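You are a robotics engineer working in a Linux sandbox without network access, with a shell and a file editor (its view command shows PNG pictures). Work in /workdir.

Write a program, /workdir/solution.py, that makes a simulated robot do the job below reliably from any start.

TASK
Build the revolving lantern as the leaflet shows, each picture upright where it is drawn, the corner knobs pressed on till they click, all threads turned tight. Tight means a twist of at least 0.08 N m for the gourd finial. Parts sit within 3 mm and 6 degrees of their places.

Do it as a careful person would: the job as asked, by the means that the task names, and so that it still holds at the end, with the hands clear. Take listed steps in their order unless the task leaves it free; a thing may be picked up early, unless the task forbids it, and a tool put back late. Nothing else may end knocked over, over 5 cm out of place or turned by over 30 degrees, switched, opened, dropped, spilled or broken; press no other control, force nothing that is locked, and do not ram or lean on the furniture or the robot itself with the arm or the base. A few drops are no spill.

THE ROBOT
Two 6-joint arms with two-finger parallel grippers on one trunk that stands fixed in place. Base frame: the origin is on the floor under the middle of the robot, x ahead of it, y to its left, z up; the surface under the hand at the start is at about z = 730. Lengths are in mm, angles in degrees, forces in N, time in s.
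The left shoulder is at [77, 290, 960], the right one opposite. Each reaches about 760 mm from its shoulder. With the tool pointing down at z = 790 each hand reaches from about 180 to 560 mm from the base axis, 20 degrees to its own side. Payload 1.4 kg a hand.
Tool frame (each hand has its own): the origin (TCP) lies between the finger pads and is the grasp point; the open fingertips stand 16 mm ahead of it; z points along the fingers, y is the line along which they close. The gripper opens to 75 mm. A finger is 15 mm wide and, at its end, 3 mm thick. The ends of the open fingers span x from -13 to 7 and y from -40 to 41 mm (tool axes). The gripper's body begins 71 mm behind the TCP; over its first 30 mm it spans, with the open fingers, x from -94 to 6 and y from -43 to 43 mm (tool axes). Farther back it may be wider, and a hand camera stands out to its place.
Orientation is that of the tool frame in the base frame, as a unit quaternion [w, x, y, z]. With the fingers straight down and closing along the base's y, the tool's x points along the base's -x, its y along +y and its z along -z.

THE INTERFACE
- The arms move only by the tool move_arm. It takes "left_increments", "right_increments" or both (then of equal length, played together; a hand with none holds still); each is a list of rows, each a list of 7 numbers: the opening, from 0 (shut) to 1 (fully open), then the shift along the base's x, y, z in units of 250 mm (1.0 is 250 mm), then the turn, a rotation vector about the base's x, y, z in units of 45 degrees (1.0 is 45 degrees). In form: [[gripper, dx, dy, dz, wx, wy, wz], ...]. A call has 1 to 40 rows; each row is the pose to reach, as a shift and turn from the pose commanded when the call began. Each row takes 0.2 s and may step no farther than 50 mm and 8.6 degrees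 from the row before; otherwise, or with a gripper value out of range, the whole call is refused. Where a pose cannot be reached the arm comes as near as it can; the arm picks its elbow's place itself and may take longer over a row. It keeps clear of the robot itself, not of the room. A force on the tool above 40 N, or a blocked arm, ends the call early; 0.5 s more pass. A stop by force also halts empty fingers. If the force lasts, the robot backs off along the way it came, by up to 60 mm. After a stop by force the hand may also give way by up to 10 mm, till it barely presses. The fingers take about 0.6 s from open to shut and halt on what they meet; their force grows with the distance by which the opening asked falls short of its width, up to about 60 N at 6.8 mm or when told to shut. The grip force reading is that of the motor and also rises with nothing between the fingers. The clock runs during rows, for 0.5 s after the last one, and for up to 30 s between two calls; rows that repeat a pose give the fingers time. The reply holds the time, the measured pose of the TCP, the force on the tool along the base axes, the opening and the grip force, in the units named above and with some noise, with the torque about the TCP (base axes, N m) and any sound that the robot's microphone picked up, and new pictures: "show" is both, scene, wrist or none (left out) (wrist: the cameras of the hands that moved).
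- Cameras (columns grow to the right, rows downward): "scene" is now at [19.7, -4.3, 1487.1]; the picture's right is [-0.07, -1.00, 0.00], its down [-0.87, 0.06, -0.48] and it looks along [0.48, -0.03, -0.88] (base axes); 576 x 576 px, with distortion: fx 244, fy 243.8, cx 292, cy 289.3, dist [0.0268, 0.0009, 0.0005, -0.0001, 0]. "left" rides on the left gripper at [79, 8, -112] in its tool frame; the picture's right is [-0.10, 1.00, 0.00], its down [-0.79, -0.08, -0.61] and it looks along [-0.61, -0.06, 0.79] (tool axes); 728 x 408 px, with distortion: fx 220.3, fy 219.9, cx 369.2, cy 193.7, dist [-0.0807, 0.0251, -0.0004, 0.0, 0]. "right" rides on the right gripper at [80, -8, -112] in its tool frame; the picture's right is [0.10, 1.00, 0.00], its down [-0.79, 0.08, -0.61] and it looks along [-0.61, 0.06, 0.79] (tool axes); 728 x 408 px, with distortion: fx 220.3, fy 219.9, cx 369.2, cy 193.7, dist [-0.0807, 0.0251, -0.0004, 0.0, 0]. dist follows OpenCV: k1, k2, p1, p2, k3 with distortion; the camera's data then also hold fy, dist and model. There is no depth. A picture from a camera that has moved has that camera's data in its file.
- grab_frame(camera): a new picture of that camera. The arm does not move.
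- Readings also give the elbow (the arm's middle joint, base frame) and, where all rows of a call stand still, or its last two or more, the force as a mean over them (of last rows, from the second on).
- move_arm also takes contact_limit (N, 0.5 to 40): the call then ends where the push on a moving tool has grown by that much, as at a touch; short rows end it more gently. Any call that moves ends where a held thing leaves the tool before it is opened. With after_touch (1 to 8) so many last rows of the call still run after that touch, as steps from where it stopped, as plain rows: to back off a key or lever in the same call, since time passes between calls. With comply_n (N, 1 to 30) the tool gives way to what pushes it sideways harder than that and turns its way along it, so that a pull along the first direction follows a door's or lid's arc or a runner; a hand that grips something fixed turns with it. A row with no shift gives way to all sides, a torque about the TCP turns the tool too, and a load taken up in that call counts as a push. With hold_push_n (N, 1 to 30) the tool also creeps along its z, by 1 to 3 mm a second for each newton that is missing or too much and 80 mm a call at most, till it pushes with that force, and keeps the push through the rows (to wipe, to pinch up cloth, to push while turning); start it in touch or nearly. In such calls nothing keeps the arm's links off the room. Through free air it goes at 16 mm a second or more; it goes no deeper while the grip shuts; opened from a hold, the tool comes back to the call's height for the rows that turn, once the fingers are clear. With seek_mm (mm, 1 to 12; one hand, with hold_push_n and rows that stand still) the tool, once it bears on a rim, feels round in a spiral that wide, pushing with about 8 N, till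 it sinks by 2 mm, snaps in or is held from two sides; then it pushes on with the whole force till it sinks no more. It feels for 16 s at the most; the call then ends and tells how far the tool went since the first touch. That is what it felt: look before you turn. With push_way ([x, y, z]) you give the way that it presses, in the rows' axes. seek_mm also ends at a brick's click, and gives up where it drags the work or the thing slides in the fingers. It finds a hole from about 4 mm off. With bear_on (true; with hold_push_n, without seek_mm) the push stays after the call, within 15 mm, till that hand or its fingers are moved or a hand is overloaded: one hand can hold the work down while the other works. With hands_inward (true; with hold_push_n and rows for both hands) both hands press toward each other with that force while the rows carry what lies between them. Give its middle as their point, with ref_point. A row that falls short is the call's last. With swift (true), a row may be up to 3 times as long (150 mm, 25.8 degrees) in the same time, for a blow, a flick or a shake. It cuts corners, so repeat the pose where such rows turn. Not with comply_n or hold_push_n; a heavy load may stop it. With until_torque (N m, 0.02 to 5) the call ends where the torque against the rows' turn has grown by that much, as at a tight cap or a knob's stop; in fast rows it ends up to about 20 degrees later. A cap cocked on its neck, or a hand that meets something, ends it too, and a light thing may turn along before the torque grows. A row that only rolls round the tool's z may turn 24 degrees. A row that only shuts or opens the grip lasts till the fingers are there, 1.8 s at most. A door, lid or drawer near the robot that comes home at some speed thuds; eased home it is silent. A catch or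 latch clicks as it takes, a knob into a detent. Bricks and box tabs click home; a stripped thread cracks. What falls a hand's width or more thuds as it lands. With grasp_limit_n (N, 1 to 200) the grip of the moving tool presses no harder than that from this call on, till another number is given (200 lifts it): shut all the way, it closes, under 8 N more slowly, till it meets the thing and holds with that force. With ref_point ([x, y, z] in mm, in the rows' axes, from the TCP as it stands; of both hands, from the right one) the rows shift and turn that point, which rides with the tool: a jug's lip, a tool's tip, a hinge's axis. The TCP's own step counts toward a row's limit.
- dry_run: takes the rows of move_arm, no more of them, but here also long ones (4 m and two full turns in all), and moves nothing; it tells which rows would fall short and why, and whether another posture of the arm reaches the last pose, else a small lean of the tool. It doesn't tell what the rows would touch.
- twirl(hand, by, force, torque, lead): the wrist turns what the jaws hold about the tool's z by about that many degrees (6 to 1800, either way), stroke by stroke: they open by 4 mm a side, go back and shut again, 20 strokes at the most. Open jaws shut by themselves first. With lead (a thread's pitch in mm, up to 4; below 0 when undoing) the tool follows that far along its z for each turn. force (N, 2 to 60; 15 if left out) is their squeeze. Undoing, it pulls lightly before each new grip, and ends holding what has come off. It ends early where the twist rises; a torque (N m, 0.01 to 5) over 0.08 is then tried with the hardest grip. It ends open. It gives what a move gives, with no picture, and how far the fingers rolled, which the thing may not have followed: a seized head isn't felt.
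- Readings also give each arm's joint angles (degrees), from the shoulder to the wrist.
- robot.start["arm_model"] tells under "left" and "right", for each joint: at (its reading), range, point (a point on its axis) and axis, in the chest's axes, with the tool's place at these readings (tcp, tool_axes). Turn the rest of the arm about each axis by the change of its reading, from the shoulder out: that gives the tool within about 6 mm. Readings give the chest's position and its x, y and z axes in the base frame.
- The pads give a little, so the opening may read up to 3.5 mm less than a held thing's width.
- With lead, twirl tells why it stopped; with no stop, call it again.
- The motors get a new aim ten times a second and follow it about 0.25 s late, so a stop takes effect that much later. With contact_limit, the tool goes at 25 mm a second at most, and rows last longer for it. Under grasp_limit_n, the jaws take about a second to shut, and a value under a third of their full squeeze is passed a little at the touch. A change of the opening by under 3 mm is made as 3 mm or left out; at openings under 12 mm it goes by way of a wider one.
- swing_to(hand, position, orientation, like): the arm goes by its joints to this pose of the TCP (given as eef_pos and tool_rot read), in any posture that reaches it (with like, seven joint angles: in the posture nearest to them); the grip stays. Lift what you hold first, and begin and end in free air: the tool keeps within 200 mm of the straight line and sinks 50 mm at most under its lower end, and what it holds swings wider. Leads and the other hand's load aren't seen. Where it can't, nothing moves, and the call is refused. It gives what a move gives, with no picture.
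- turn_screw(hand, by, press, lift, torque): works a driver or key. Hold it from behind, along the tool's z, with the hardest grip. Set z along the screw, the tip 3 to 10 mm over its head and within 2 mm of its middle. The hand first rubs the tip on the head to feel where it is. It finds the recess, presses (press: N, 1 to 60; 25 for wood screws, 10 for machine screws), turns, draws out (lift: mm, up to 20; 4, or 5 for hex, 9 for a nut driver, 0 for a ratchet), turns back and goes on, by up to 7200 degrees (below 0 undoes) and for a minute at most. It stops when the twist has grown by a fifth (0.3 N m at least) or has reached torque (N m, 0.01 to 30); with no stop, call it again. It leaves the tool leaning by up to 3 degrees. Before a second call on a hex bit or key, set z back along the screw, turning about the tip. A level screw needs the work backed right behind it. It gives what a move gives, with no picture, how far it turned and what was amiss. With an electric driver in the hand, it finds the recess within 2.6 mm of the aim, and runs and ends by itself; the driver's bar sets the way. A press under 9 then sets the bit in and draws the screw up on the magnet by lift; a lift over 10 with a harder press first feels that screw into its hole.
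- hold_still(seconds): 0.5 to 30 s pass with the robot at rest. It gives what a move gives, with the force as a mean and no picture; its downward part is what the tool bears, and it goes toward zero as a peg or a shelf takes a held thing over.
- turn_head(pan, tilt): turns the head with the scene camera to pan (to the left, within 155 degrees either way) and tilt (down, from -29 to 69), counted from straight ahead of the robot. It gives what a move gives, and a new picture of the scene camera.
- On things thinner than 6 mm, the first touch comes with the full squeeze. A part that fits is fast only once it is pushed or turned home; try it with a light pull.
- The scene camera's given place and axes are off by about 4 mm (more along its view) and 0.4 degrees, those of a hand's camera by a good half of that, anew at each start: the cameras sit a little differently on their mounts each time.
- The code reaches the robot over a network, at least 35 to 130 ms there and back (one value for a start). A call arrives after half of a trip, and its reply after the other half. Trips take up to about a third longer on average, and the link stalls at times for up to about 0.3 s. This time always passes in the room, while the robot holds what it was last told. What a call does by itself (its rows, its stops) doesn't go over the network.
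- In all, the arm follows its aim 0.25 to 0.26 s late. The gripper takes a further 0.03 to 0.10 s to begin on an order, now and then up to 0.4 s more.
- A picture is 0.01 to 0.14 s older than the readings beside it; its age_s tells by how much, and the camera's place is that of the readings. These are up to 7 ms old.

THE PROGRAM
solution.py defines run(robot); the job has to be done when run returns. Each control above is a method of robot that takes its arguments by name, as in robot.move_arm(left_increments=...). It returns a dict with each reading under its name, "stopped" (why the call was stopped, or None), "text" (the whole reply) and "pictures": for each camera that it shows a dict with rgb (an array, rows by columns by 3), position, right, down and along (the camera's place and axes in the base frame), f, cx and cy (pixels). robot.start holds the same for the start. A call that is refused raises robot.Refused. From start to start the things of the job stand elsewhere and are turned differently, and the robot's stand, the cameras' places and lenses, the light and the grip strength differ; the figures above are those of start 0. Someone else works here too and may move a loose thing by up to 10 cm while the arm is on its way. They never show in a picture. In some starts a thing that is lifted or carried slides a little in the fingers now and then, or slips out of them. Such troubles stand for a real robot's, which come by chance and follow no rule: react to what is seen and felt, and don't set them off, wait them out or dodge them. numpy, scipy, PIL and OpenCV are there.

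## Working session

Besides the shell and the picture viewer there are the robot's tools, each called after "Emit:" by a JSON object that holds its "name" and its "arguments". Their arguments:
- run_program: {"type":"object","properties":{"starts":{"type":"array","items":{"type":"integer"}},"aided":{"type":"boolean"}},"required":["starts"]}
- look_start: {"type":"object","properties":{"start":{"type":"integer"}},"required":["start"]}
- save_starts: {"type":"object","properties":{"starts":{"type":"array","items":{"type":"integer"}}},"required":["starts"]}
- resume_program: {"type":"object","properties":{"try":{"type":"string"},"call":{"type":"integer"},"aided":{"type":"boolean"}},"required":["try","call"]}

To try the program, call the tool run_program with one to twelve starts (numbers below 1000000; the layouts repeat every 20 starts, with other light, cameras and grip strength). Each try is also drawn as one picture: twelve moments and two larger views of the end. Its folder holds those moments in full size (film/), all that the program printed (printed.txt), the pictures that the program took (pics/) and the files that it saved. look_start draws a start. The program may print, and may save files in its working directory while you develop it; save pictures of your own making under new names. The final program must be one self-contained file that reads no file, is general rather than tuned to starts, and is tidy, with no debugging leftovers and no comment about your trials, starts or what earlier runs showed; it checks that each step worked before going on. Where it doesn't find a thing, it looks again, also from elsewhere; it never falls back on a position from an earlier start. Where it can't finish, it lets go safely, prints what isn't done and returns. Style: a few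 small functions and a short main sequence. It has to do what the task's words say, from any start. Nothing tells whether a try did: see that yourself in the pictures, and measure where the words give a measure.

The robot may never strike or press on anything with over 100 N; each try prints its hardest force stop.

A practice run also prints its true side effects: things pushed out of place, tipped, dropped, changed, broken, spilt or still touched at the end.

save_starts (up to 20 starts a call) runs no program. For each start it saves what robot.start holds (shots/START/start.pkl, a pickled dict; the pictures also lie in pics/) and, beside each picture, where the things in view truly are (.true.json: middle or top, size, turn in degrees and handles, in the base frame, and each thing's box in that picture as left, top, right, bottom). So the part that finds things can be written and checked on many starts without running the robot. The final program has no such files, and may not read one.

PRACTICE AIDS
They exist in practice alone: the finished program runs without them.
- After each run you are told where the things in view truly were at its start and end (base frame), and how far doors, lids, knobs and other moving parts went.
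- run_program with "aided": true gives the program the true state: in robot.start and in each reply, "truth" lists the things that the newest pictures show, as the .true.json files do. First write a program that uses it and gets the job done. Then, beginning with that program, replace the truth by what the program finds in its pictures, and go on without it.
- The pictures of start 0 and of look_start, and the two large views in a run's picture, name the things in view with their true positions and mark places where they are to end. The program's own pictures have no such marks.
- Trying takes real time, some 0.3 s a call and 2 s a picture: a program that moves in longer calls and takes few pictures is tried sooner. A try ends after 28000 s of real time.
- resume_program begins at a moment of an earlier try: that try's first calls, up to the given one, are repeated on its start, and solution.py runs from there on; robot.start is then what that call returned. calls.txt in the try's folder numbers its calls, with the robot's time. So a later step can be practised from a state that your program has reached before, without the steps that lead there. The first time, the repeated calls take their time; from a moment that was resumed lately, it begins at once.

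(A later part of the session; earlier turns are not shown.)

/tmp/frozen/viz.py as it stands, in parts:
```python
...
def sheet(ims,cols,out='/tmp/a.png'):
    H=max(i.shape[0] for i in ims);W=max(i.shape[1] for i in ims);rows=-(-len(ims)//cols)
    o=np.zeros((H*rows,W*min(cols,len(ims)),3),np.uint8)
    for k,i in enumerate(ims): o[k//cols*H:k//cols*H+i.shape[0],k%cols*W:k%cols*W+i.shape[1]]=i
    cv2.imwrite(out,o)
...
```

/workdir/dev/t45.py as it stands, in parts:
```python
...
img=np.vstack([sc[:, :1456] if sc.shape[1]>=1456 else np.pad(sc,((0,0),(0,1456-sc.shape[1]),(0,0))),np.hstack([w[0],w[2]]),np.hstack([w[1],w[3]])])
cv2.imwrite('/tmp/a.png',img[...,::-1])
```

Emit:
{"name": "run_program", "arguments": {"starts": [119,139,140,141,142,143,144,147,149,150,151,153], "aided": false}}

```text
start 119: the program ran to its end; ended at 1979 s after 861 calls; force stops 0; side effects: none; picture: runs/048_start119/film.png
truly, at the start (base frame, mm): lantern base middle [419.0, -56.0, 742.0], turned 34.0 degrees; bamboo post middle [300.0, 185.0, 816.0], turned -88.0 degrees; bamboo post middle [370.0, 188.0, 816.0], turned -88.0 degrees; bamboo post middle [440.0, 190.0, 816.0], turned -88.0 degrees; bamboo post middle [510.0, 192.0, 816.0], turned -88.0 degrees; red star panel middle [365.0, 297.0, 798.0], turned -88.0 degrees; yellow carp panel middle [505.0, 302.0, 798.0], turned -88.0 degrees; blue moon panel middle [295.0, 295.0, 798.0], turned -88.0 degrees; green lotus panel middle [435.0, 300.0, 798.0], turned -88.0 degrees; tin candle middle [310.0, -290.0, 749.0], turned -90.0 degrees; tin candle middle [310.0, -365.0, 749.0], turned -90.0 degrees; lantern spindle middle [310.0, -430.0, 797.0], turned -90.0 degrees; paper shadow drum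 middle [520.0, -300.0, 768.0], turned -90.0 degrees; foil vane wheel middle [407.0, -300.0, 744.0], turned -90.0 degrees; lantern roof middle [483.0, -445.0, 751.0], turned -90.0 degrees; corner knob middle [302.0, 127.0, 747.0], turned -88.0 degrees
truly, at the end (base frame, mm): lantern base middle [347.0, -61.0, 742.0], turned 83.0 degrees; bamboo post middle [399.0, -129.0, 822.0], turned -7.0 degrees; bamboo post middle [280.0, -113.0, 822.0], turned 171.0 degrees; bamboo post middle [414.0, -10.0, 822.0], turned -97.0 degrees; bamboo post middle [295.0, 6.0, 822.0], turned -97.0 degrees; red star panel middle [406.0, -70.0, 816.0], turned -98.0 degrees; yellow carp panel middle [355.0, -2.0, 816.0], turned -8.0 degrees; blue moon panel middle [287.0, -53.0, 816.0], turned -98.0 degrees; green lotus panel middle [339.0, -121.0, 816.0], turned 172.0 degrees; paper shadow drum middle [347.0, -61.0, 820.0], turned -68.0 degrees; foil vane wheel middle [347.0, -62.0, 860.0], turned 21.0 degrees; lantern roof middle [347.0, -61.0, 895.0], turned -8.0 degrees; corner knob middle [295.0, 6.0, 900.0], turned -25.0 degrees; corner knob middle [414.0, -10.0, 900.0], turned -146.0 degrees; corner knob middle [280.0, -113.0, 900.0], turned -67.0 degrees; corner knob middle [399.0, -129.0, 900.0], turned -66.0 degrees

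start 139: the program ran to its end; ended at 1910 s after 840 calls; force stops 0; side effects: none; picture: runs/048_start139/film.png
truly, at the start (base frame, mm): lantern base middle [419.0, -56.0, 742.0], turned 34.0 degrees; bamboo post middle [300.0, 185.0, 816.0], turned -88.0 degrees; bamboo post middle [370.0, 188.0, 816.0], turned -88.0 degrees; bamboo post middle [440.0, 190.0, 816.0], turned -88.0 degrees; bamboo post middle [510.0, 192.0, 816.0], turned -88.0 degrees; red star panel middle [365.0, 297.0, 798.0], turned -88.0 degrees; yellow carp panel middle [505.0, 302.0, 798.0], turned -88.0 degrees; blue moon panel middle [295.0, 295.0, 798.0], turned -88.0 degrees; green lotus panel middle [435.0, 300.0, 798.0], turned -88.0 degrees; tin candle middle [310.0, -290.0, 749.0], turned -90.0 degrees; tin candle middle [310.0, -365.0, 749.0], turned -90.0 degrees; lantern spindle middle [310.0, -430.0, 797.0], turned -90.0 degrees; paper shadow drum middle [520.0, -300.0, 768.0], turned -90.0 degrees; foil vane wheel middle [407.0, -300.0, 744.0], turned -90.0 degrees; lantern roof middle [483.0, -445.0, 751.0], turned -90.0 degrees; corner knob middle [302.0, 127.0, 747.0], turned -88.0 degrees
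truly, at the end (base frame, mm): lantern base middle [347.0, -59.0, 742.0], turned 83.0 degrees; bamboo post middle [399.0, -126.0, 822.0], turned -7.0 degrees; bamboo post middle [280.0, -111.0, 822.0], turned 173.0 degrees; bamboo post middle [414.0, -7.0, 822.0], turned -97.0 degrees; bamboo post middle [295.0, 8.0, 822.0], turned -97.0 degrees; red star panel middle [407.0, -67.0, 816.0], turned -98.0 degrees; yellow carp panel middle [355.0, 1.0, 816.0], turned 172.0 degrees; blue moon panel middle [288.0, -51.0, 816.0], turned -98.0 degrees; green lotus panel middle [339.0, -118.0, 816.0], turned 172.0 degrees; paper shadow drum middle [347.0, -59.0, 820.0], turned -71.0 degrees; foil vane wheel middle [347.0, -59.0, 860.0], turned 24.0 degrees; lantern roof middle [347.0, -59.0, 895.0], turned -8.0 degrees; corner knob middle [295.0, 8.0, 900.0], turned -47.0 degrees; corner knob middle [414.0, -7.0, 900.0], turned -159.0 degrees; corner knob middle [280.0, -111.0, 900.0], turned -65.0 degrees; corner knob middle [399.0, -126.0, 900.0], turned -70.0 degrees

start 140: the program ran to its end; ended at 1827 s after 813 calls; force stops 0; side effects: none; picture: runs/048_start140/film.png
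truly, at the start (base frame, mm): lantern base middle [406.0, -85.0, 742.0], turned 6.0 degrees; bamboo post middle [246.0, 216.0, 816.0], turned -91.0 degrees; bamboo post middle [316.0, 215.0, 816.0], turned -91.0 degrees; bamboo post middle [386.0, 214.0, 816.0], turned -91.0 degrees; bamboo post middle [456.0, 213.0, 816.0], turned -91.0 degrees; red star panel middle [321.0, 325.0, 798.0], turned -91.0 degrees; yellow carp panel middle [460.0, 323.0, 798.0], turned -91.0 degrees; blue moon panel middle [251.0, 326.0, 798.0], turned -91.0 degrees; green lotus panel middle [390.0, 324.0, 798.0], turned -91.0 degrees; tin candle middle [260.0, -290.0, 749.0], turned -90.0 degrees; tin candle middle [260.0, -365.0, 749.0], turned -90.0 degrees; lantern spindle middle [260.0, -430.0, 797.0], turned -90.0 degrees; paper shadow drum middle [470.0, -300.0, 768.0], turned -90.0 degrees; foil vane wheel middle [357.0, -300.0, 744.0], turned -90.0 degrees; lantern roof middle [433.0, -445.0, 751.0], turned -90.0 degrees; corner knob middle [245.0, 158.0, 747.0], turned -91.0 degrees
truly, at the end (base frame, mm): lantern base middle [353.0, -57.0, 742.0], turned 83.0 degrees; bamboo post middle [405.0, -124.0, 822.0], turned -8.0 degrees; bamboo post middle [286.0, -109.0, 822.0], turned 173.0 degrees; bamboo post middle [420.0, -5.0, 822.0], turned -97.0 degrees; bamboo post middle [301.0, 10.0, 822.0], turned -97.0 degrees; red star panel middle [413.0, -65.0, 816.0], turned 82.0 degrees; yellow carp panel middle [361.0, 3.0, 816.0], turned 172.0 degrees; blue moon panel middle [293.0, -49.0, 816.0], turned 82.0 degrees; green lotus panel middle [345.0, -117.0, 816.0], turned 172.0 degrees; paper shadow drum middle [353.0, -57.0, 820.0], turned -70.0 degrees; foil vane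 wheel middle [353.0, -56.0, 860.0], turned 30.0 degrees; lantern roof middle [353.0, -57.0, 895.0], turned -98.0 degrees; corner knob middle [301.0, 10.0, 900.0], turned 40.0 degrees; corner knob middle [420.0, -5.0, 900.0], turned -61.0 degrees; corner knob middle [286.0, -109.0, 900.0], turned -90.0 degrees; corner knob middle [405.0, -124.0, 900.0], turned -89.0 degrees

start 141: the program ran to its end; ended at 1946 s after 901 calls; force stops 0; side effects: none; picture: runs/048_start141/film.png
truly, at the start (base frame, mm): lantern base middle [352.0, -119.0, 742.0], turned -6.0 degrees; bamboo post middle [249.0, 195.0, 816.0], turned -92.0 degrees; bamboo post middle [319.0, 193.0, 816.0], turned -92.0 degrees; bamboo post middle [389.0, 191.0, 816.0], turned -92.0 degrees; bamboo post middle [459.0, 189.0, 816.0], turned -92.0 degrees; red star panel middle [321.0, 303.0, 798.0], turned -92.0 degrees; yellow carp panel middle [461.0, 299.0, 798.0], turned -92.0 degrees; blue moon panel middle [254.0, 305.0, 798.0], turned -91.0 degrees; green lotus panel middle [391.0, 301.0, 798.0], turned -92.0 degrees; tin candle middle [260.0, -290.0, 749.0], turned -90.0 degrees; tin candle middle [260.0, -365.0, 749.0], turned -90.0 degrees; lantern spindle middle [260.0, -430.0, 797.0], turned -90.0 degrees; paper shadow drum middle [470.0, -300.0, 768.0], turned -90.0 degrees; foil vane wheel middle [357.0, -300.0, 744.0], turned -90.0 degrees; lantern roof middle [433.0, -445.0, 751.0], turned -90.0 degrees; corner knob middle [248.0, 137.0, 747.0], turned -92.0 degrees
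truly, at the end (base frame, mm): lantern base middle [348.0, -59.0, 742.0], turned 83.0 degrees; bamboo post middle [400.0, -126.0, 822.0], turned -8.0 degrees; bamboo post middle [281.0, -110.0, 822.0], turned 173.0 degrees; bamboo post middle [415.0, -7.0, 822.0], turned -97.0 degrees; bamboo post middle [296.0, 9.0, 822.0], turned -97.0 degrees; red star panel middle [408.0, -67.0, 816.0], turned 82.0 degrees; yellow carp panel middle [356.0, 1.0, 816.0], turned -8.0 degrees; blue moon panel middle [289.0, -51.0, 816.0], turned -98.0 degrees; green lotus panel middle [340.0, -118.0, 816.0], turned 172.0 degrees; paper shadow drum middle [348.0, -58.0, 820.0], turned -97.0 degrees; foil vane wheel middle [348.0, -58.0, 860.0], turned -71.0 degrees; lantern roof middle [348.0, -59.0, 895.0], turned -98.0 degrees; corner knob middle [296.0, 9.0, 900.0], turned -71.0 degrees; corner knob middle [415.0, -7.0, 900.0], turned -108.0 degrees; corner knob middle [281.0, -110.0, 900.0], turned -67.0 degrees; corner knob middle [400.0, -126.0, 900.0], turned -151.0 degrees

start 142: the program ran to its end; ended at 1968 s after 869 calls; force stops 0; side effects: none; picture: runs/048_start142/film.png
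truly, at the start (base frame, mm): lantern base middle [377.0, -134.0, 742.0], turned -99.0 degrees; bamboo post middle [295.0, 158.0, 816.0], turned -89.0 degrees; bamboo post middle [365.0, 159.0, 816.0], turned -89.0 degrees; bamboo post middle [435.0, 160.0, 816.0], turned -89.0 degrees; bamboo post middle [505.0, 161.0, 816.0], turned -89.0 degrees; red star panel middle [362.0, 269.0, 798.0], turned -89.0 degrees; yellow carp panel middle [502.0, 271.0, 798.0], turned -89.0 degrees; blue moon panel middle [292.0, 268.0, 798.0], turned -89.0 degrees; green lotus panel middle [432.0, 270.0, 798.0], turned -89.0 degrees; tin candle middle [310.0, -340.0, 749.0], turned -90.0 degrees; tin candle middle [310.0, -415.0, 749.0], turned -90.0 degrees; lantern spindle middle [310.0, -480.0, 797.0], turned -90.0 degrees; paper shadow drum middle [520.0, -350.0, 768.0], turned -90.0 degrees; foil vane wheel middle [407.0, -350.0, 744.0], turned -90.0 degrees; lantern roof middle [483.0, -495.0, 751.0], turned -90.0 degrees; corner knob middle [296.0, 100.0, 747.0], turned -89.0 degrees
truly, at the end (base frame, mm): lantern base middle [348.0, -61.0, 742.0], turned 83.0 degrees; bamboo post middle [399.0, -128.0, 822.0], turned -7.0 degrees; bamboo post middle [280.0, -113.0, 822.0], turned 173.0 degrees; bamboo post middle [415.0, -9.0, 822.0], turned -97.0 degrees; bamboo post middle [296.0, 6.0, 822.0], turned -97.0 degrees; red star panel middle [407.0, -69.0, 816.0], turned -98.0 degrees; yellow carp panel middle [356.0, -2.0, 816.0], turned -8.0 degrees; blue moon panel middle [288.0, -53.0, 816.0], turned -98.0 degrees; green lotus panel middle [339.0, -121.0, 816.0], turned -8.0 degrees; paper shadow drum middle [348.0, -61.0, 820.0], turned -69.0 degrees; foil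 vane wheel middle [348.0, -61.0, 860.0], turned -87.0 degrees; lantern roof middle [347.0, -61.0, 895.0], turned -8.0 degrees; corner knob middle [296.0, 6.0, 900.0], turned -63.0 degrees; corner knob middle [415.0, -9.0, 900.0], turned -170.0 degrees; corner knob middle [280.0, -113.0, 900.0], turned -71.0 degrees; corner knob middle [399.0, -128.0, 900.0], turned -82.0 degrees

start 143: the program ran to its end; ended at 1868 s after 830 calls; force stops 0; side effects: none; picture: runs/048_start143/film.png
truly, at the start (base frame, mm): lantern base middle [521.0, -14.0, 742.0], turned 98.0 degrees; bamboo post middle [357.0, 218.0, 816.0], turned -91.0 degrees; bamboo post middle [427.0, 216.0, 816.0], turned -91.0 degrees; bamboo post middle [497.0, 214.0, 816.0], turned -91.0 degrees; bamboo post middle [567.0, 212.0, 816.0], turned -91.0 degrees; red star panel middle [427.0, 326.0, 798.0], turned -91.0 degrees; yellow carp panel middle [567.0, 322.0, 798.0], turned -91.0 degrees; blue moon panel middle [357.0, 328.0, 798.0], turned -91.0 degrees; green lotus panel middle [497.0, 324.0, 798.0], turned -91.0 degrees; tin candle middle [360.0, -290.0, 749.0], turned -90.0 degrees; tin candle middle [360.0, -365.0, 749.0], turned -90.0 degrees; lantern spindle middle [360.0, -430.0, 797.0], turned -90.0 degrees; paper shadow drum middle [570.0, -300.0, 768.0], turned -90.0 degrees; foil vane wheel middle [457.0, -300.0, 744.0], turned -90.0 degrees; lantern roof middle [533.0, -445.0, 751.0], turned -90.0 degrees; corner knob middle [355.0, 160.0, 747.0], turned -91.0 degrees
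truly, at the end (base frame, mm): lantern base middle [343.0, -65.0, 742.0], turned 82.0 degrees; bamboo post middle [394.0, -133.0, 822.0], turned -98.0 degrees; bamboo post middle [275.0, -116.0, 822.0], turned 172.0 degrees; bamboo post middle [411.0, -14.0, 822.0], turned -98.0 degrees; bamboo post middle [292.0, 2.0, 822.0], turned -98.0 degrees; red star panel middle [402.0, -74.0, 816.0], turned 82.0 degrees; yellow carp panel middle [352.0, -6.0, 816.0], turned 172.0 degrees; blue moon panel middle [284.0, -57.0, 816.0], turned 82.0 degrees; green lotus panel middle [334.0, -125.0, 816.0], turned 172.0 degrees; paper shadow drum middle [343.0, -65.0, 820.0], turned -67.0 degrees; foil vane wheel middle [343.0, -64.0, 860.0], turned -87.0 degrees; lantern roof middle [343.0, -65.0, 895.0], turned -9.0 degrees; corner knob middle [292.0, 2.0, 900.0], turned -102.0 degrees; corner knob middle [411.0, -14.0, 900.0], turned -164.0 degrees; corner knob middle [275.0, -116.0, 900.0], turned -78.0 degrees; corner knob middle [394.0, -133.0, 900.0], turned 174.0 degrees

start 144: the program ran to its end; ended at 1958 s after 871 calls; force stops 0; side effects: none; picture: runs/048_start144/film.png
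truly, at the start (base frame, mm): lantern base middle [370.0, -149.0, 742.0], turned 179.0 degrees; bamboo post middle [308.0, 108.0, 816.0], turned -88.0 degrees; bamboo post middle [378.0, 111.0, 816.0], turned -88.0 degrees; bamboo post middle [448.0, 113.0, 816.0], turned -88.0 degrees; bamboo post middle [518.0, 115.0, 816.0], turned -88.0 degrees; red star panel middle [372.0, 221.0, 798.0], turned -88.0 degrees; yellow carp panel middle [512.0, 225.0, 798.0], turned -88.0 degrees; blue moon panel middle [302.0, 218.0, 798.0], turned -88.0 degrees; green lotus panel middle [442.0, 223.0, 798.0], turned -88.0 degrees; tin candle middle [310.0, -390.0, 749.0], turned -90.0 degrees; tin candle middle [310.0, -465.0, 749.0], turned -90.0 degrees; lantern spindle middle [310.0, -530.0, 797.0], turned -90.0 degrees; paper shadow drum middle [520.0, -400.0, 768.0], turned -90.0 degrees; foil vane wheel middle [407.0, -400.0, 744.0], turned -90.0 degrees; lantern roof middle [483.0, -545.0, 751.0], turned -90.0 degrees; corner knob middle [310.0, 50.0, 747.0], turned -88.0 degrees
truly, at the end (base frame, mm): lantern base middle [358.0, -93.0, 742.0], turned 84.0 degrees; bamboo post middle [411.0, -159.0, 822.0], turned -96.0 degrees; bamboo post middle [292.0, -146.0, 822.0], turned 174.0 degrees; bamboo post middle [425.0, -40.0, 822.0], turned -96.0 degrees; bamboo post middle [305.0, -27.0, 822.0], turned 174.0 degrees; red star panel middle [418.0, -100.0, 816.0], turned -97.0 degrees; yellow carp panel middle [365.0, -33.0, 816.0], turned -7.0 degrees; blue moon panel middle [298.0, -87.0, 816.0], turned -97.0 degrees; green lotus panel middle [352.0, -153.0, 816.0], turned -7.0 degrees; paper shadow drum middle [359.0, -93.0, 820.0], turned -160.0 degrees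; foil vane wheel middle [359.0, -92.0, 860.0], turned -36.0 degrees; lantern roof middle [358.0, -93.0, 895.0], turned -97.0 degrees; corner knob middle [305.0, -27.0, 900.0], turned 87.0 degrees; corner knob middle [425.0, -40.0, 900.0], turned -5.0 degrees; corner knob middle [292.0, -146.0, 900.0], turned -157.0 degrees; corner knob middle [411.0, -159.0, 900.0], turned -129.0 degrees

start 147: the program ran to its end; ended at 1950 s after 857 calls; force stops 0; side effects: none; picture: runs/048_start147/film.png
truly, at the start (base frame, mm): lantern base middle [505.0, -174.0, 742.0], turned -167.0 degrees; bamboo post middle [342.0, 111.0, 816.0], turned -89.0 degrees; bamboo post middle [412.0, 113.0, 816.0], turned -89.0 degrees; bamboo post middle [482.0, 114.0, 816.0], turned -89.0 degrees; bamboo post middle [552.0, 116.0, 816.0], turned -89.0 degrees; red star panel middle [408.0, 223.0, 798.0], turned -89.0 degrees; yellow carp panel middle [548.0, 226.0, 798.0], turned -89.0 degrees; blue moon panel middle [338.0, 221.0, 798.0], turned -89.0 degrees; green lotus panel middle [478.0, 224.0, 798.0], turned -89.0 degrees; tin candle middle [354.0, -387.0, 749.0], turned -89.0 degrees; tin candle middle [356.0, -462.0, 749.0], turned -89.0 degrees; lantern spindle middle [357.0, -527.0, 797.0], turned -89.0 degrees; paper shadow drum middle [565.0, -393.0, 768.0], turned -89.0 degrees; foil vane wheel middle [452.0, -395.0, 744.0], turned -89.0 degrees; lantern roof middle [530.0, -539.0, 751.0], turned -89.0 degrees; corner knob middle [343.0, 53.0, 747.0], turned -89.0 degrees
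truly, at the end (base frame, mm): lantern base middle [346.0, -89.0, 742.0], turned 83.0 degrees; bamboo post middle [398.0, -157.0, 822.0], turned 172.0 degrees; bamboo post middle [279.0, -141.0, 822.0], turned 173.0 degrees; bamboo post middle [414.0, -38.0, 822.0], turned -98.0 degrees; bamboo post middle [295.0, -22.0, 822.0], turned 172.0 degrees; red star panel middle [406.0, -98.0, 816.0], turned -98.0 degrees; yellow carp panel middle [355.0, -30.0, 816.0], turned -8.0 degrees; blue moon panel middle [287.0, -81.0, 816.0], turned -98.0 degrees; green lotus panel middle [338.0, -149.0, 816.0], turned -8.0 degrees; paper shadow drum middle [347.0, -89.0, 820.0], turned -67.0 degrees; foil vane wheel middle [347.0, -89.0, 860.0], turned -75.0 degrees; lantern roof middle [346.0, -89.0, 895.0], turned -98.0 degrees; corner knob middle [295.0, -22.0, 900.0], turned -95.0 degrees; corner knob middle [414.0, -38.0, 900.0], turned -102.0 degrees; corner knob middle [279.0, -141.0, 900.0], turned -122.0 degrees; corner knob middle [398.0, -157.0, 900.0], turned -126.0 degrees

start 149: the program ran to its end; ended at 1965 s after 877 calls; force stops 0; side effects: none; picture: runs/048_start149/film.png
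truly, at the start (base frame, mm): lantern base middle [508.0, -109.0, 742.0], turned -15.0 degrees; bamboo post middle [356.0, 141.0, 816.0], turned -88.0 degrees; bamboo post middle [426.0, 143.0, 816.0], turned -88.0 degrees; bamboo post middle [496.0, 146.0, 816.0], turned -88.0 degrees; bamboo post middle [566.0, 149.0, 816.0], turned -88.0 degrees; red star panel middle [420.0, 253.0, 798.0], turned -88.0 degrees; yellow carp panel middle [560.0, 258.0, 798.0], turned -88.0 degrees; blue moon panel middle [350.0, 250.0, 798.0], turned -88.0 degrees; green lotus panel middle [490.0, 256.0, 798.0], turned -88.0 degrees; tin candle middle [354.0, -335.0, 749.0], turned -88.0 degrees; tin candle middle [356.0, -410.0, 749.0], turned -88.0 degrees; lantern spindle middle [358.0, -475.0, 797.0], turned -88.0 degrees; paper shadow drum middle [564.0, -338.0, 768.0], turned -88.0 degrees; foil vane wheel middle [451.0, -342.0, 744.0], turned -88.0 degrees; lantern roof middle [532.0, -484.0, 751.0], turned -88.0 degrees; corner knob middle [358.0, 83.0, 747.0], turned -88.0 degrees
truly, at the end (base frame, mm): lantern base middle [344.0, -66.0, 742.0], turned 85.0 degrees; bamboo post middle [398.0, -132.0, 822.0], turned 175.0 degrees; bamboo post middle [278.0, -120.0, 822.0], turned 174.0 degrees; bamboo post middle [410.0, -13.0, 822.0], turned -95.0 degrees; bamboo post middle [290.0, -1.0, 822.0], turned 175.0 degrees; red star panel middle [404.0, -73.0, 816.0], turned -96.0 degrees; yellow carp panel middle [350.0, -7.0, 816.0], turned -6.0 degrees; blue moon panel middle [284.0, -60.0, 816.0], turned -96.0 degrees; green lotus panel middle [338.0, -126.0, 816.0], turned -6.0 degrees; paper shadow drum middle [344.0, -66.0, 820.0], turned -98.0 degrees; foil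 vane wheel middle [344.0, -66.0, 860.0], turned -69.0 degrees; lantern roof middle [344.0, -66.0, 895.0], turned -96.0 degrees; corner knob middle [290.0, -1.0, 900.0], turned 178.0 degrees; corner knob middle [410.0, -13.0, 900.0], turned -142.0 degrees; corner knob middle [278.0, -120.0, 900.0], turned -57.0 degrees; corner knob middle [398.0, -132.0, 900.0], turned -146.0 degrees

start 150: the program ran to its end; ended at 1774 s after 785 calls; force stops 0; side effects: none; picture: runs/048_start150/film.png
truly, at the start (base frame, mm): lantern base middle [418.0, 12.0, 742.0], turned -136.0 degrees; bamboo post middle [300.0, 268.0, 816.0], turned -87.0 degrees; bamboo post middle [370.0, 271.0, 816.0], turned -87.0 degrees; bamboo post middle [440.0, 275.0, 816.0], turned -87.0 degrees; bamboo post middle [510.0, 279.0, 816.0], turned -87.0 degrees; red star panel middle [362.0, 381.0, 798.0], turned -87.0 degrees; yellow carp panel middle [502.0, 389.0, 798.0], turned -87.0 degrees; blue moon panel middle [292.0, 377.0, 798.0], turned -87.0 degrees; green lotus panel middle [432.0, 385.0, 798.0], turned -87.0 degrees; tin candle middle [306.0, -242.0, 749.0], turned -89.0 degrees; tin candle middle [308.0, -317.0, 749.0], turned -89.0 degrees; lantern spindle middle [310.0, -382.0, 797.0], turned -89.0 degrees; paper shadow drum middle [516.0, -247.0, 768.0], turned -89.0 degrees; foil vane wheel middle [403.0, -250.0, 744.0], turned -89.0 degrees; lantern roof middle [483.0, -393.0, 751.0], turned -89.0 degrees; corner knob middle [303.0, 210.0, 747.0], turned -87.0 degrees
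truly, at the end (base frame, mm): lantern base middle [345.0, -61.0, 742.0], turned 83.0 degrees; bamboo post middle [396.0, -128.0, 822.0], turned -97.0 degrees; bamboo post middle [277.0, -113.0, 822.0], turned 172.0 degrees; bamboo post middle [412.0, -9.0, 822.0], turned -97.0 degrees; bamboo post middle [293.0, 6.0, 822.0], turned -97.0 degrees; red star panel middle [404.0, -69.0, 816.0], turned 82.0 degrees; yellow carp panel middle [353.0, -2.0, 816.0], turned 172.0 degrees; blue moon panel middle [285.0, -53.0, 816.0], turned 82.0 degrees; green lotus panel middle [336.0, -121.0, 816.0], turned 172.0 degrees; paper shadow drum middle [344.0, -61.0, 820.0], turned -68.0 degrees; foil vane wheel middle [344.0, -61.0, 860.0], turned -97.0 degrees; lantern roof middle [345.0, -61.0, 895.0], turned -8.0 degrees; corner knob middle [293.0, 6.0, 900.0], turned -90.0 degrees; corner knob middle [412.0, -9.0, 900.0], turned -173.0 degrees; corner knob middle [277.0, -113.0, 900.0], turned -88.0 degrees; corner knob middle [396.0, -128.0, 900.0], turned -80.0 degrees

start 151: the program ran to its end; ended at 1963 s after 883 calls; force stops 0; side effects: none; picture: runs/048_start151/film.png
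truly, at the start (base frame, mm): lantern base middle [468.0, -109.0, 742.0], turned 64.0 degrees; bamboo post middle [303.0, 134.0, 816.0], turned -87.0 degrees; bamboo post middle [373.0, 137.0, 816.0], turned -87.0 degrees; bamboo post middle [443.0, 140.0, 816.0], turned -87.0 degrees; bamboo post middle [513.0, 143.0, 816.0], turned -87.0 degrees; red star panel middle [366.0, 247.0, 798.0], turned -87.0 degrees; yellow carp panel middle [506.0, 253.0, 798.0], turned -87.0 degrees; blue moon panel middle [296.0, 244.0, 798.0], turned -87.0 degrees; green lotus panel middle [436.0, 250.0, 798.0], turned -87.0 degrees; tin candle middle [300.0, -329.0, 749.0], turned -87.0 degrees; tin candle middle [304.0, -404.0, 749.0], turned -87.0 degrees; lantern spindle middle [307.0, -469.0, 797.0], turned -87.0 degrees; paper shadow drum middle [510.0, -328.0, 768.0], turned -87.0 degrees; foil vane wheel middle [397.0, -334.0, 744.0], turned -87.0 degrees; lantern roof middle [481.0, -475.0, 751.0], turned -87.0 degrees; corner knob middle [306.0, 76.0, 747.0], turned -87.0 degrees
truly, at the end (base frame, mm): lantern base middle [351.0, -69.0, 742.0], turned 82.0 degrees; bamboo post middle [401.0, -138.0, 822.0], turned -8.0 degrees; bamboo post middle [283.0, -120.0, 822.0], turned 171.0 degrees; bamboo post middle [419.0, -19.0, 822.0], turned -98.0 degrees; bamboo post middle [300.0, -1.0, 822.0], turned -99.0 degrees; red star panel middle [410.0, -79.0, 816.0], turned -99.0 degrees; yellow carp panel middle [360.0, -10.0, 816.0], turned -9.0 degrees; blue moon panel middle [292.0, -60.0, 816.0], turned -99.0 degrees; green lotus panel middle [342.0, -129.0, 816.0], turned -9.0 degrees; paper shadow drum middle [351.0, -69.0, 820.0], turned -63.0 degrees; foil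 vane wheel middle [351.0, -69.0, 860.0], turned -91.0 degrees; lantern roof middle [351.0, -69.0, 895.0], turned -99.0 degrees; corner knob middle [300.0, -1.0, 900.0], turned 17.0 degrees; corner knob middle [419.0, -19.0, 900.0], turned -128.0 degrees; corner knob middle [283.0, -120.0, 900.0], turned -66.0 degrees; corner knob middle [401.0, -138.0, 900.0], turned -73.0 degrees

start 153: the program ran to its end; ended at 1885 s after 853 calls; force stops 0; side effects: none; picture: runs/048_start153/film.png
truly, at the start (base frame, mm): lantern base middle [519.0, 19.0, 742.0], turned -45.0 degrees; bamboo post middle [390.0, 302.0, 816.0], turned -92.0 degrees; bamboo post middle [460.0, 300.0, 816.0], turned -92.0 degrees; bamboo post middle [530.0, 298.0, 816.0], turned -92.0 degrees; bamboo post middle [600.0, 296.0, 816.0], turned -92.0 degrees; red star panel middle [462.0, 410.0, 798.0], turned -92.0 degrees; yellow carp panel middle [602.0, 406.0, 798.0], turned -92.0 degrees; blue moon panel middle [392.0, 412.0, 798.0], turned -92.0 degrees; green lotus panel middle [532.0, 408.0, 798.0], turned -92.0 degrees; tin candle middle [410.0, -190.0, 749.0], turned -90.0 degrees; tin candle middle [410.0, -265.0, 749.0], turned -90.0 degrees; lantern spindle middle [410.0, -330.0, 797.0], turned -90.0 degrees; paper shadow drum middle [620.0, -200.0, 768.0], turned -90.0 degrees; foil vane wheel middle [507.0, -200.0, 744.0], turned -90.0 degrees; lantern roof middle [583.0, -345.0, 751.0], turned -90.0 degrees; corner knob middle [389.0, 244.0, 747.0], turned -92.0 degrees
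truly, at the end (base frame, mm): lantern base middle [397.0, -49.0, 742.0], turned 81.0 degrees; bamboo post middle [447.0, -117.0, 822.0], turned 171.0 degrees; bamboo post middle [329.0, -99.0, 822.0], turned -101.0 degrees; bamboo post middle [466.0, 1.0, 822.0], turned -99.0 degrees; bamboo post middle [347.0, 20.0, 822.0], turned -99.0 degrees; red star panel middle [456.0, -58.0, 816.0], turned 81.0 degrees; yellow carp panel middle [407.0, 10.0, 816.0], turned 171.0 degrees; blue moon panel middle [338.0, -40.0, 816.0], turned 81.0 degrees; green lotus panel middle [387.0, -108.0, 816.0], turned 171.0 degrees; paper shadow drum middle [398.0, -48.0, 820.0], turned -69.0 degrees; foil vane wheel middle [397.0, -49.0, 860.0], turned -27.0 degrees; lantern roof middle [397.0, -49.0, 895.0], turned -100.0 degrees; corner knob middle [347.0, 20.0, 900.0], turned -47.0 degrees; corner knob middle [466.0, 1.0, 900.0], turned -97.0 degrees; corner knob middle [329.0, -99.0, 900.0], turned -154.0 degrees; corner knob middle [447.0, -117.0, 900.0], turned -138.0 degrees
```

```bash
cd /workdir/dev; for d in /workdir/runs/048_*; do echo $(basename $d) printed=$(wc -c < $d/printed.txt) $(ls $d/pics | grep scene.png | tr '\n' ' '); done; cmp ../solution.py final_v3.py && cmp ../solution.py /workdir/runs/048_start153/solution.py && echo same
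python3 - <<'E'
import glob,cv2,numpy as np,viz,os
ims=[]
for r in sorted(glob.glob('/workdir/runs/048_*')):
    f=sorted(glob.glob(r+'/pics/*_right.png'),key=lambda s:int(os.path.basename(s).split('_')[0]))[-1]
    im=cv2.rotate(cv2.imread(f),cv2.ROTATE_180)[100:300,240:480]
    im=cv2.resize(im,None,fx=1.5,fy=1.5,interpolation=cv2.INTER_CUBIC);cv2.putText(im,r[-3:]+' '+os.path.basename(f),(4,16),0,.5,(255,255,255),2);ims.append(im)
viz.sheet(ims,4,'/tmp/b.png')
E
ls /workdir/runs/048_start141/film
```

```text
048_start119 printed=0 000_scene.png 004_scene.png 070_scene.png 566_scene.png
048_start139 printed=0 000_scene.png 004_scene.png 073_scene.png 152_scene.png
048_start140 printed=0 000_scene.png 004_scene.png 070_scene.png
048_start141 printed=0 000_scene.png 004_scene.png 085_scene.png
048_start142 printed=0 000_scene.png 004_scene.png 086_scene.png
048_start143 printed=0 000_scene.png 004_scene.png 070_scene.png
048_start144 printed=0 000_scene.png 004_scene.png 070_scene.png 587_scene.png
048_start147 printed=0 000_scene.png 004_scene.png 075_scene.png 149_scene.png
048_start149 printed=0 000_scene.png 004_scene.png 089_scene.png 520_scene.png 592_scene.png
048_start150 printed=0 000_scene.png 004_scene.png 070_scene.png
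048_start151 printed=0 000_scene.png 004_scene.png 070_scene.png 602_scene.png
048_start153 printed=0 000_scene.png 004_scene.png 087_scene.png
same
00_0s.png
01_50s.png
02_103s.png
03_168s.png
04_296s.png
05_464s.png
06_642s.png
07_846s.png
08_1043s.png
09_1295s.png
10_1601s.png
11_1946s.png
```

View /tmp/b.png

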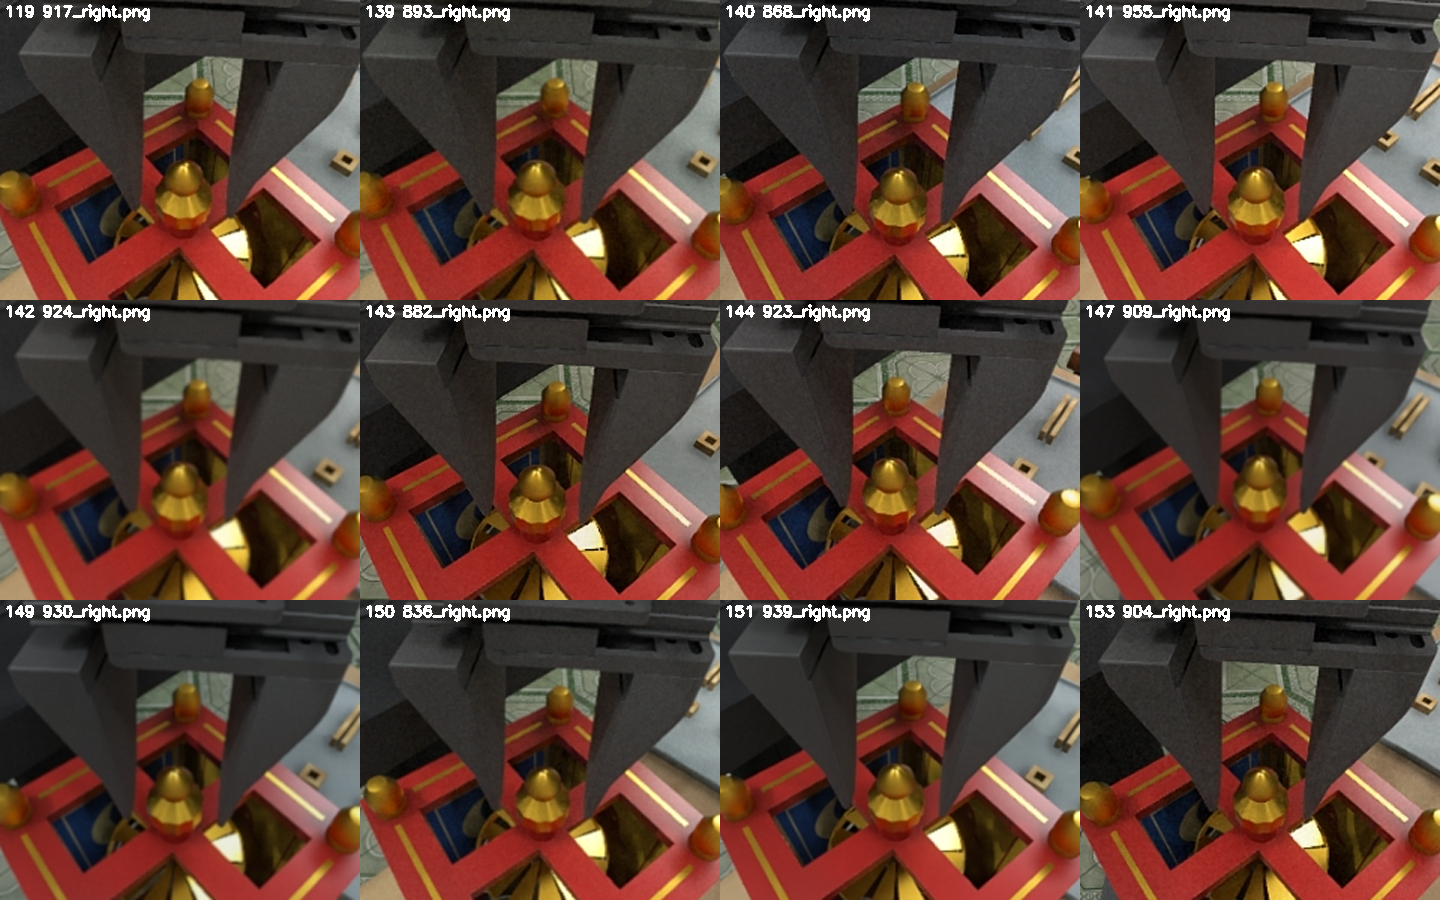

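View /workdir/runs/048_start141/film.png

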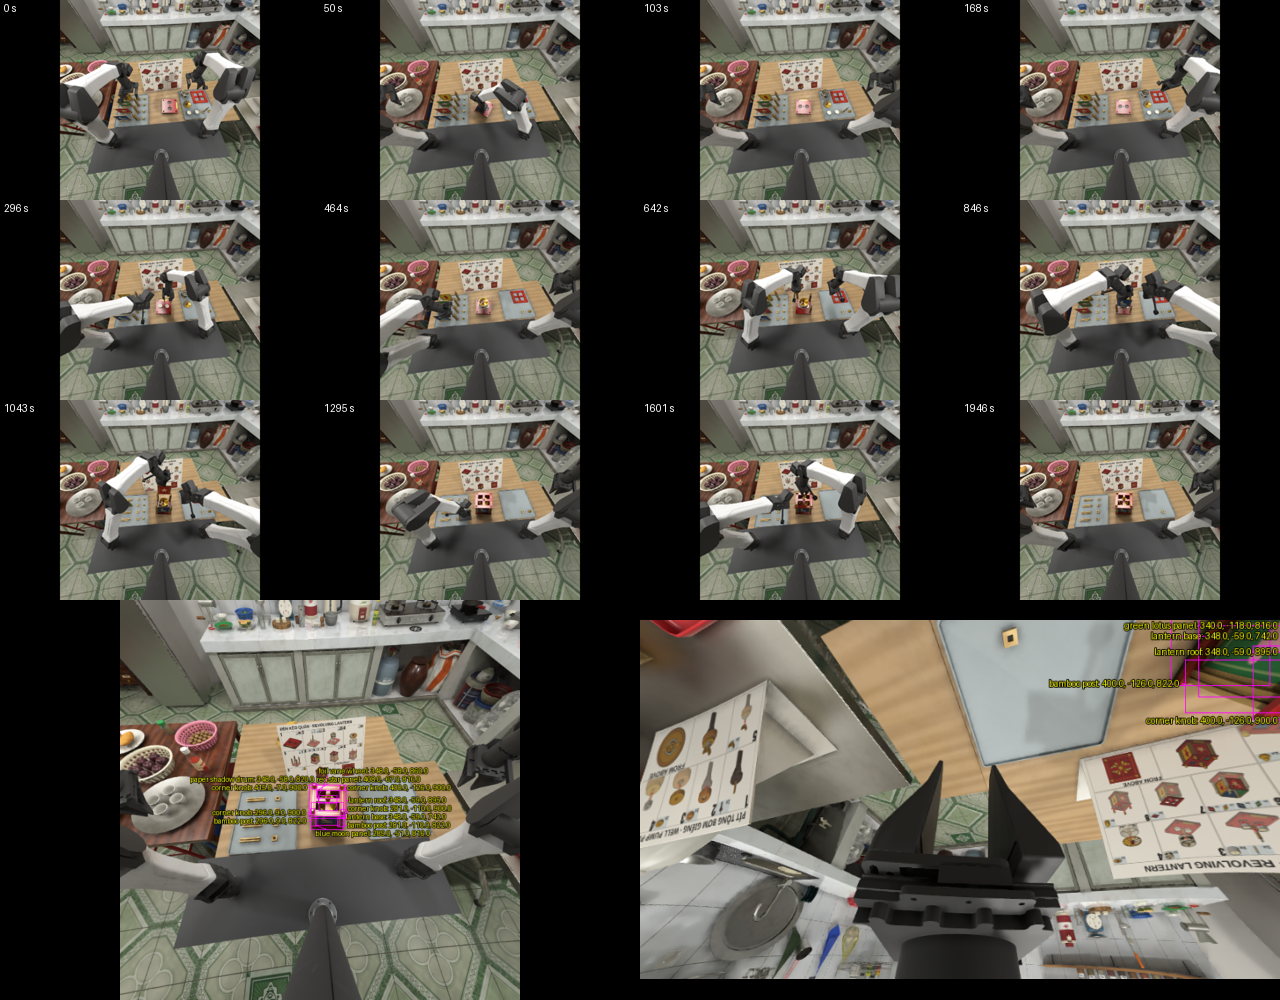

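```bash
cd /workdir/dev; python3 - <<'E'
import glob,cv2,numpy as np,viz,os
def pics(r): return sorted(glob.glob(r+'/pics/*.png'),key=lambda s:int(os.path.basename(s).split('_')[0]))
def num(f): return int(os.path.basename(f).split('_')[0])
def tile(f,t,sc=.42):
    im=cv2.imread(f)
    im=cv2.rotate(im,cv2.ROTATE_180) if 'scene' not in f else cv2.resize(im[170:340,140:443],(728,408),interpolation=cv2.INTER_CUBIC)
    im=cv2.resize(im[:,90:638],None,fx=sc*1.35,fy=sc*1.35,interpolation=cv2.INTER_AREA);cv2.putText(im,t+' '+os.path.basename(f),(4,16),0,.5,(0,0,0),3);cv2.putText(im,t+' '+os.path.basename(f),(4,16),0,.5,(255,255,255),1);return im
ims=[]
for s,n in ((119,566),(139,152),(144,587),(147,149),(149,520),(149,592),(151,602)):
    p=pics(f'/workdir/runs/048_start{s}');i=[num(f) for f in p].index(n)
    ims+=[tile(f,str(s)) for f in p[i-4:i+1]]
viz.sheet(ims,5,'/tmp/a.png')
ims=[]
for r in sorted(glob.glob('/workdir/runs/048_*')):
    p=[f for f in pics(r) if 'left' in f and num(f)>=(255 if r[-3:] in ('139','147','141','142','149','153') else 235)]
    ims.append(tile(p[0],r[-3:],.5))
viz.sheet(ims,4,'/tmp/b.png')
E
```

```text
(no output)
```

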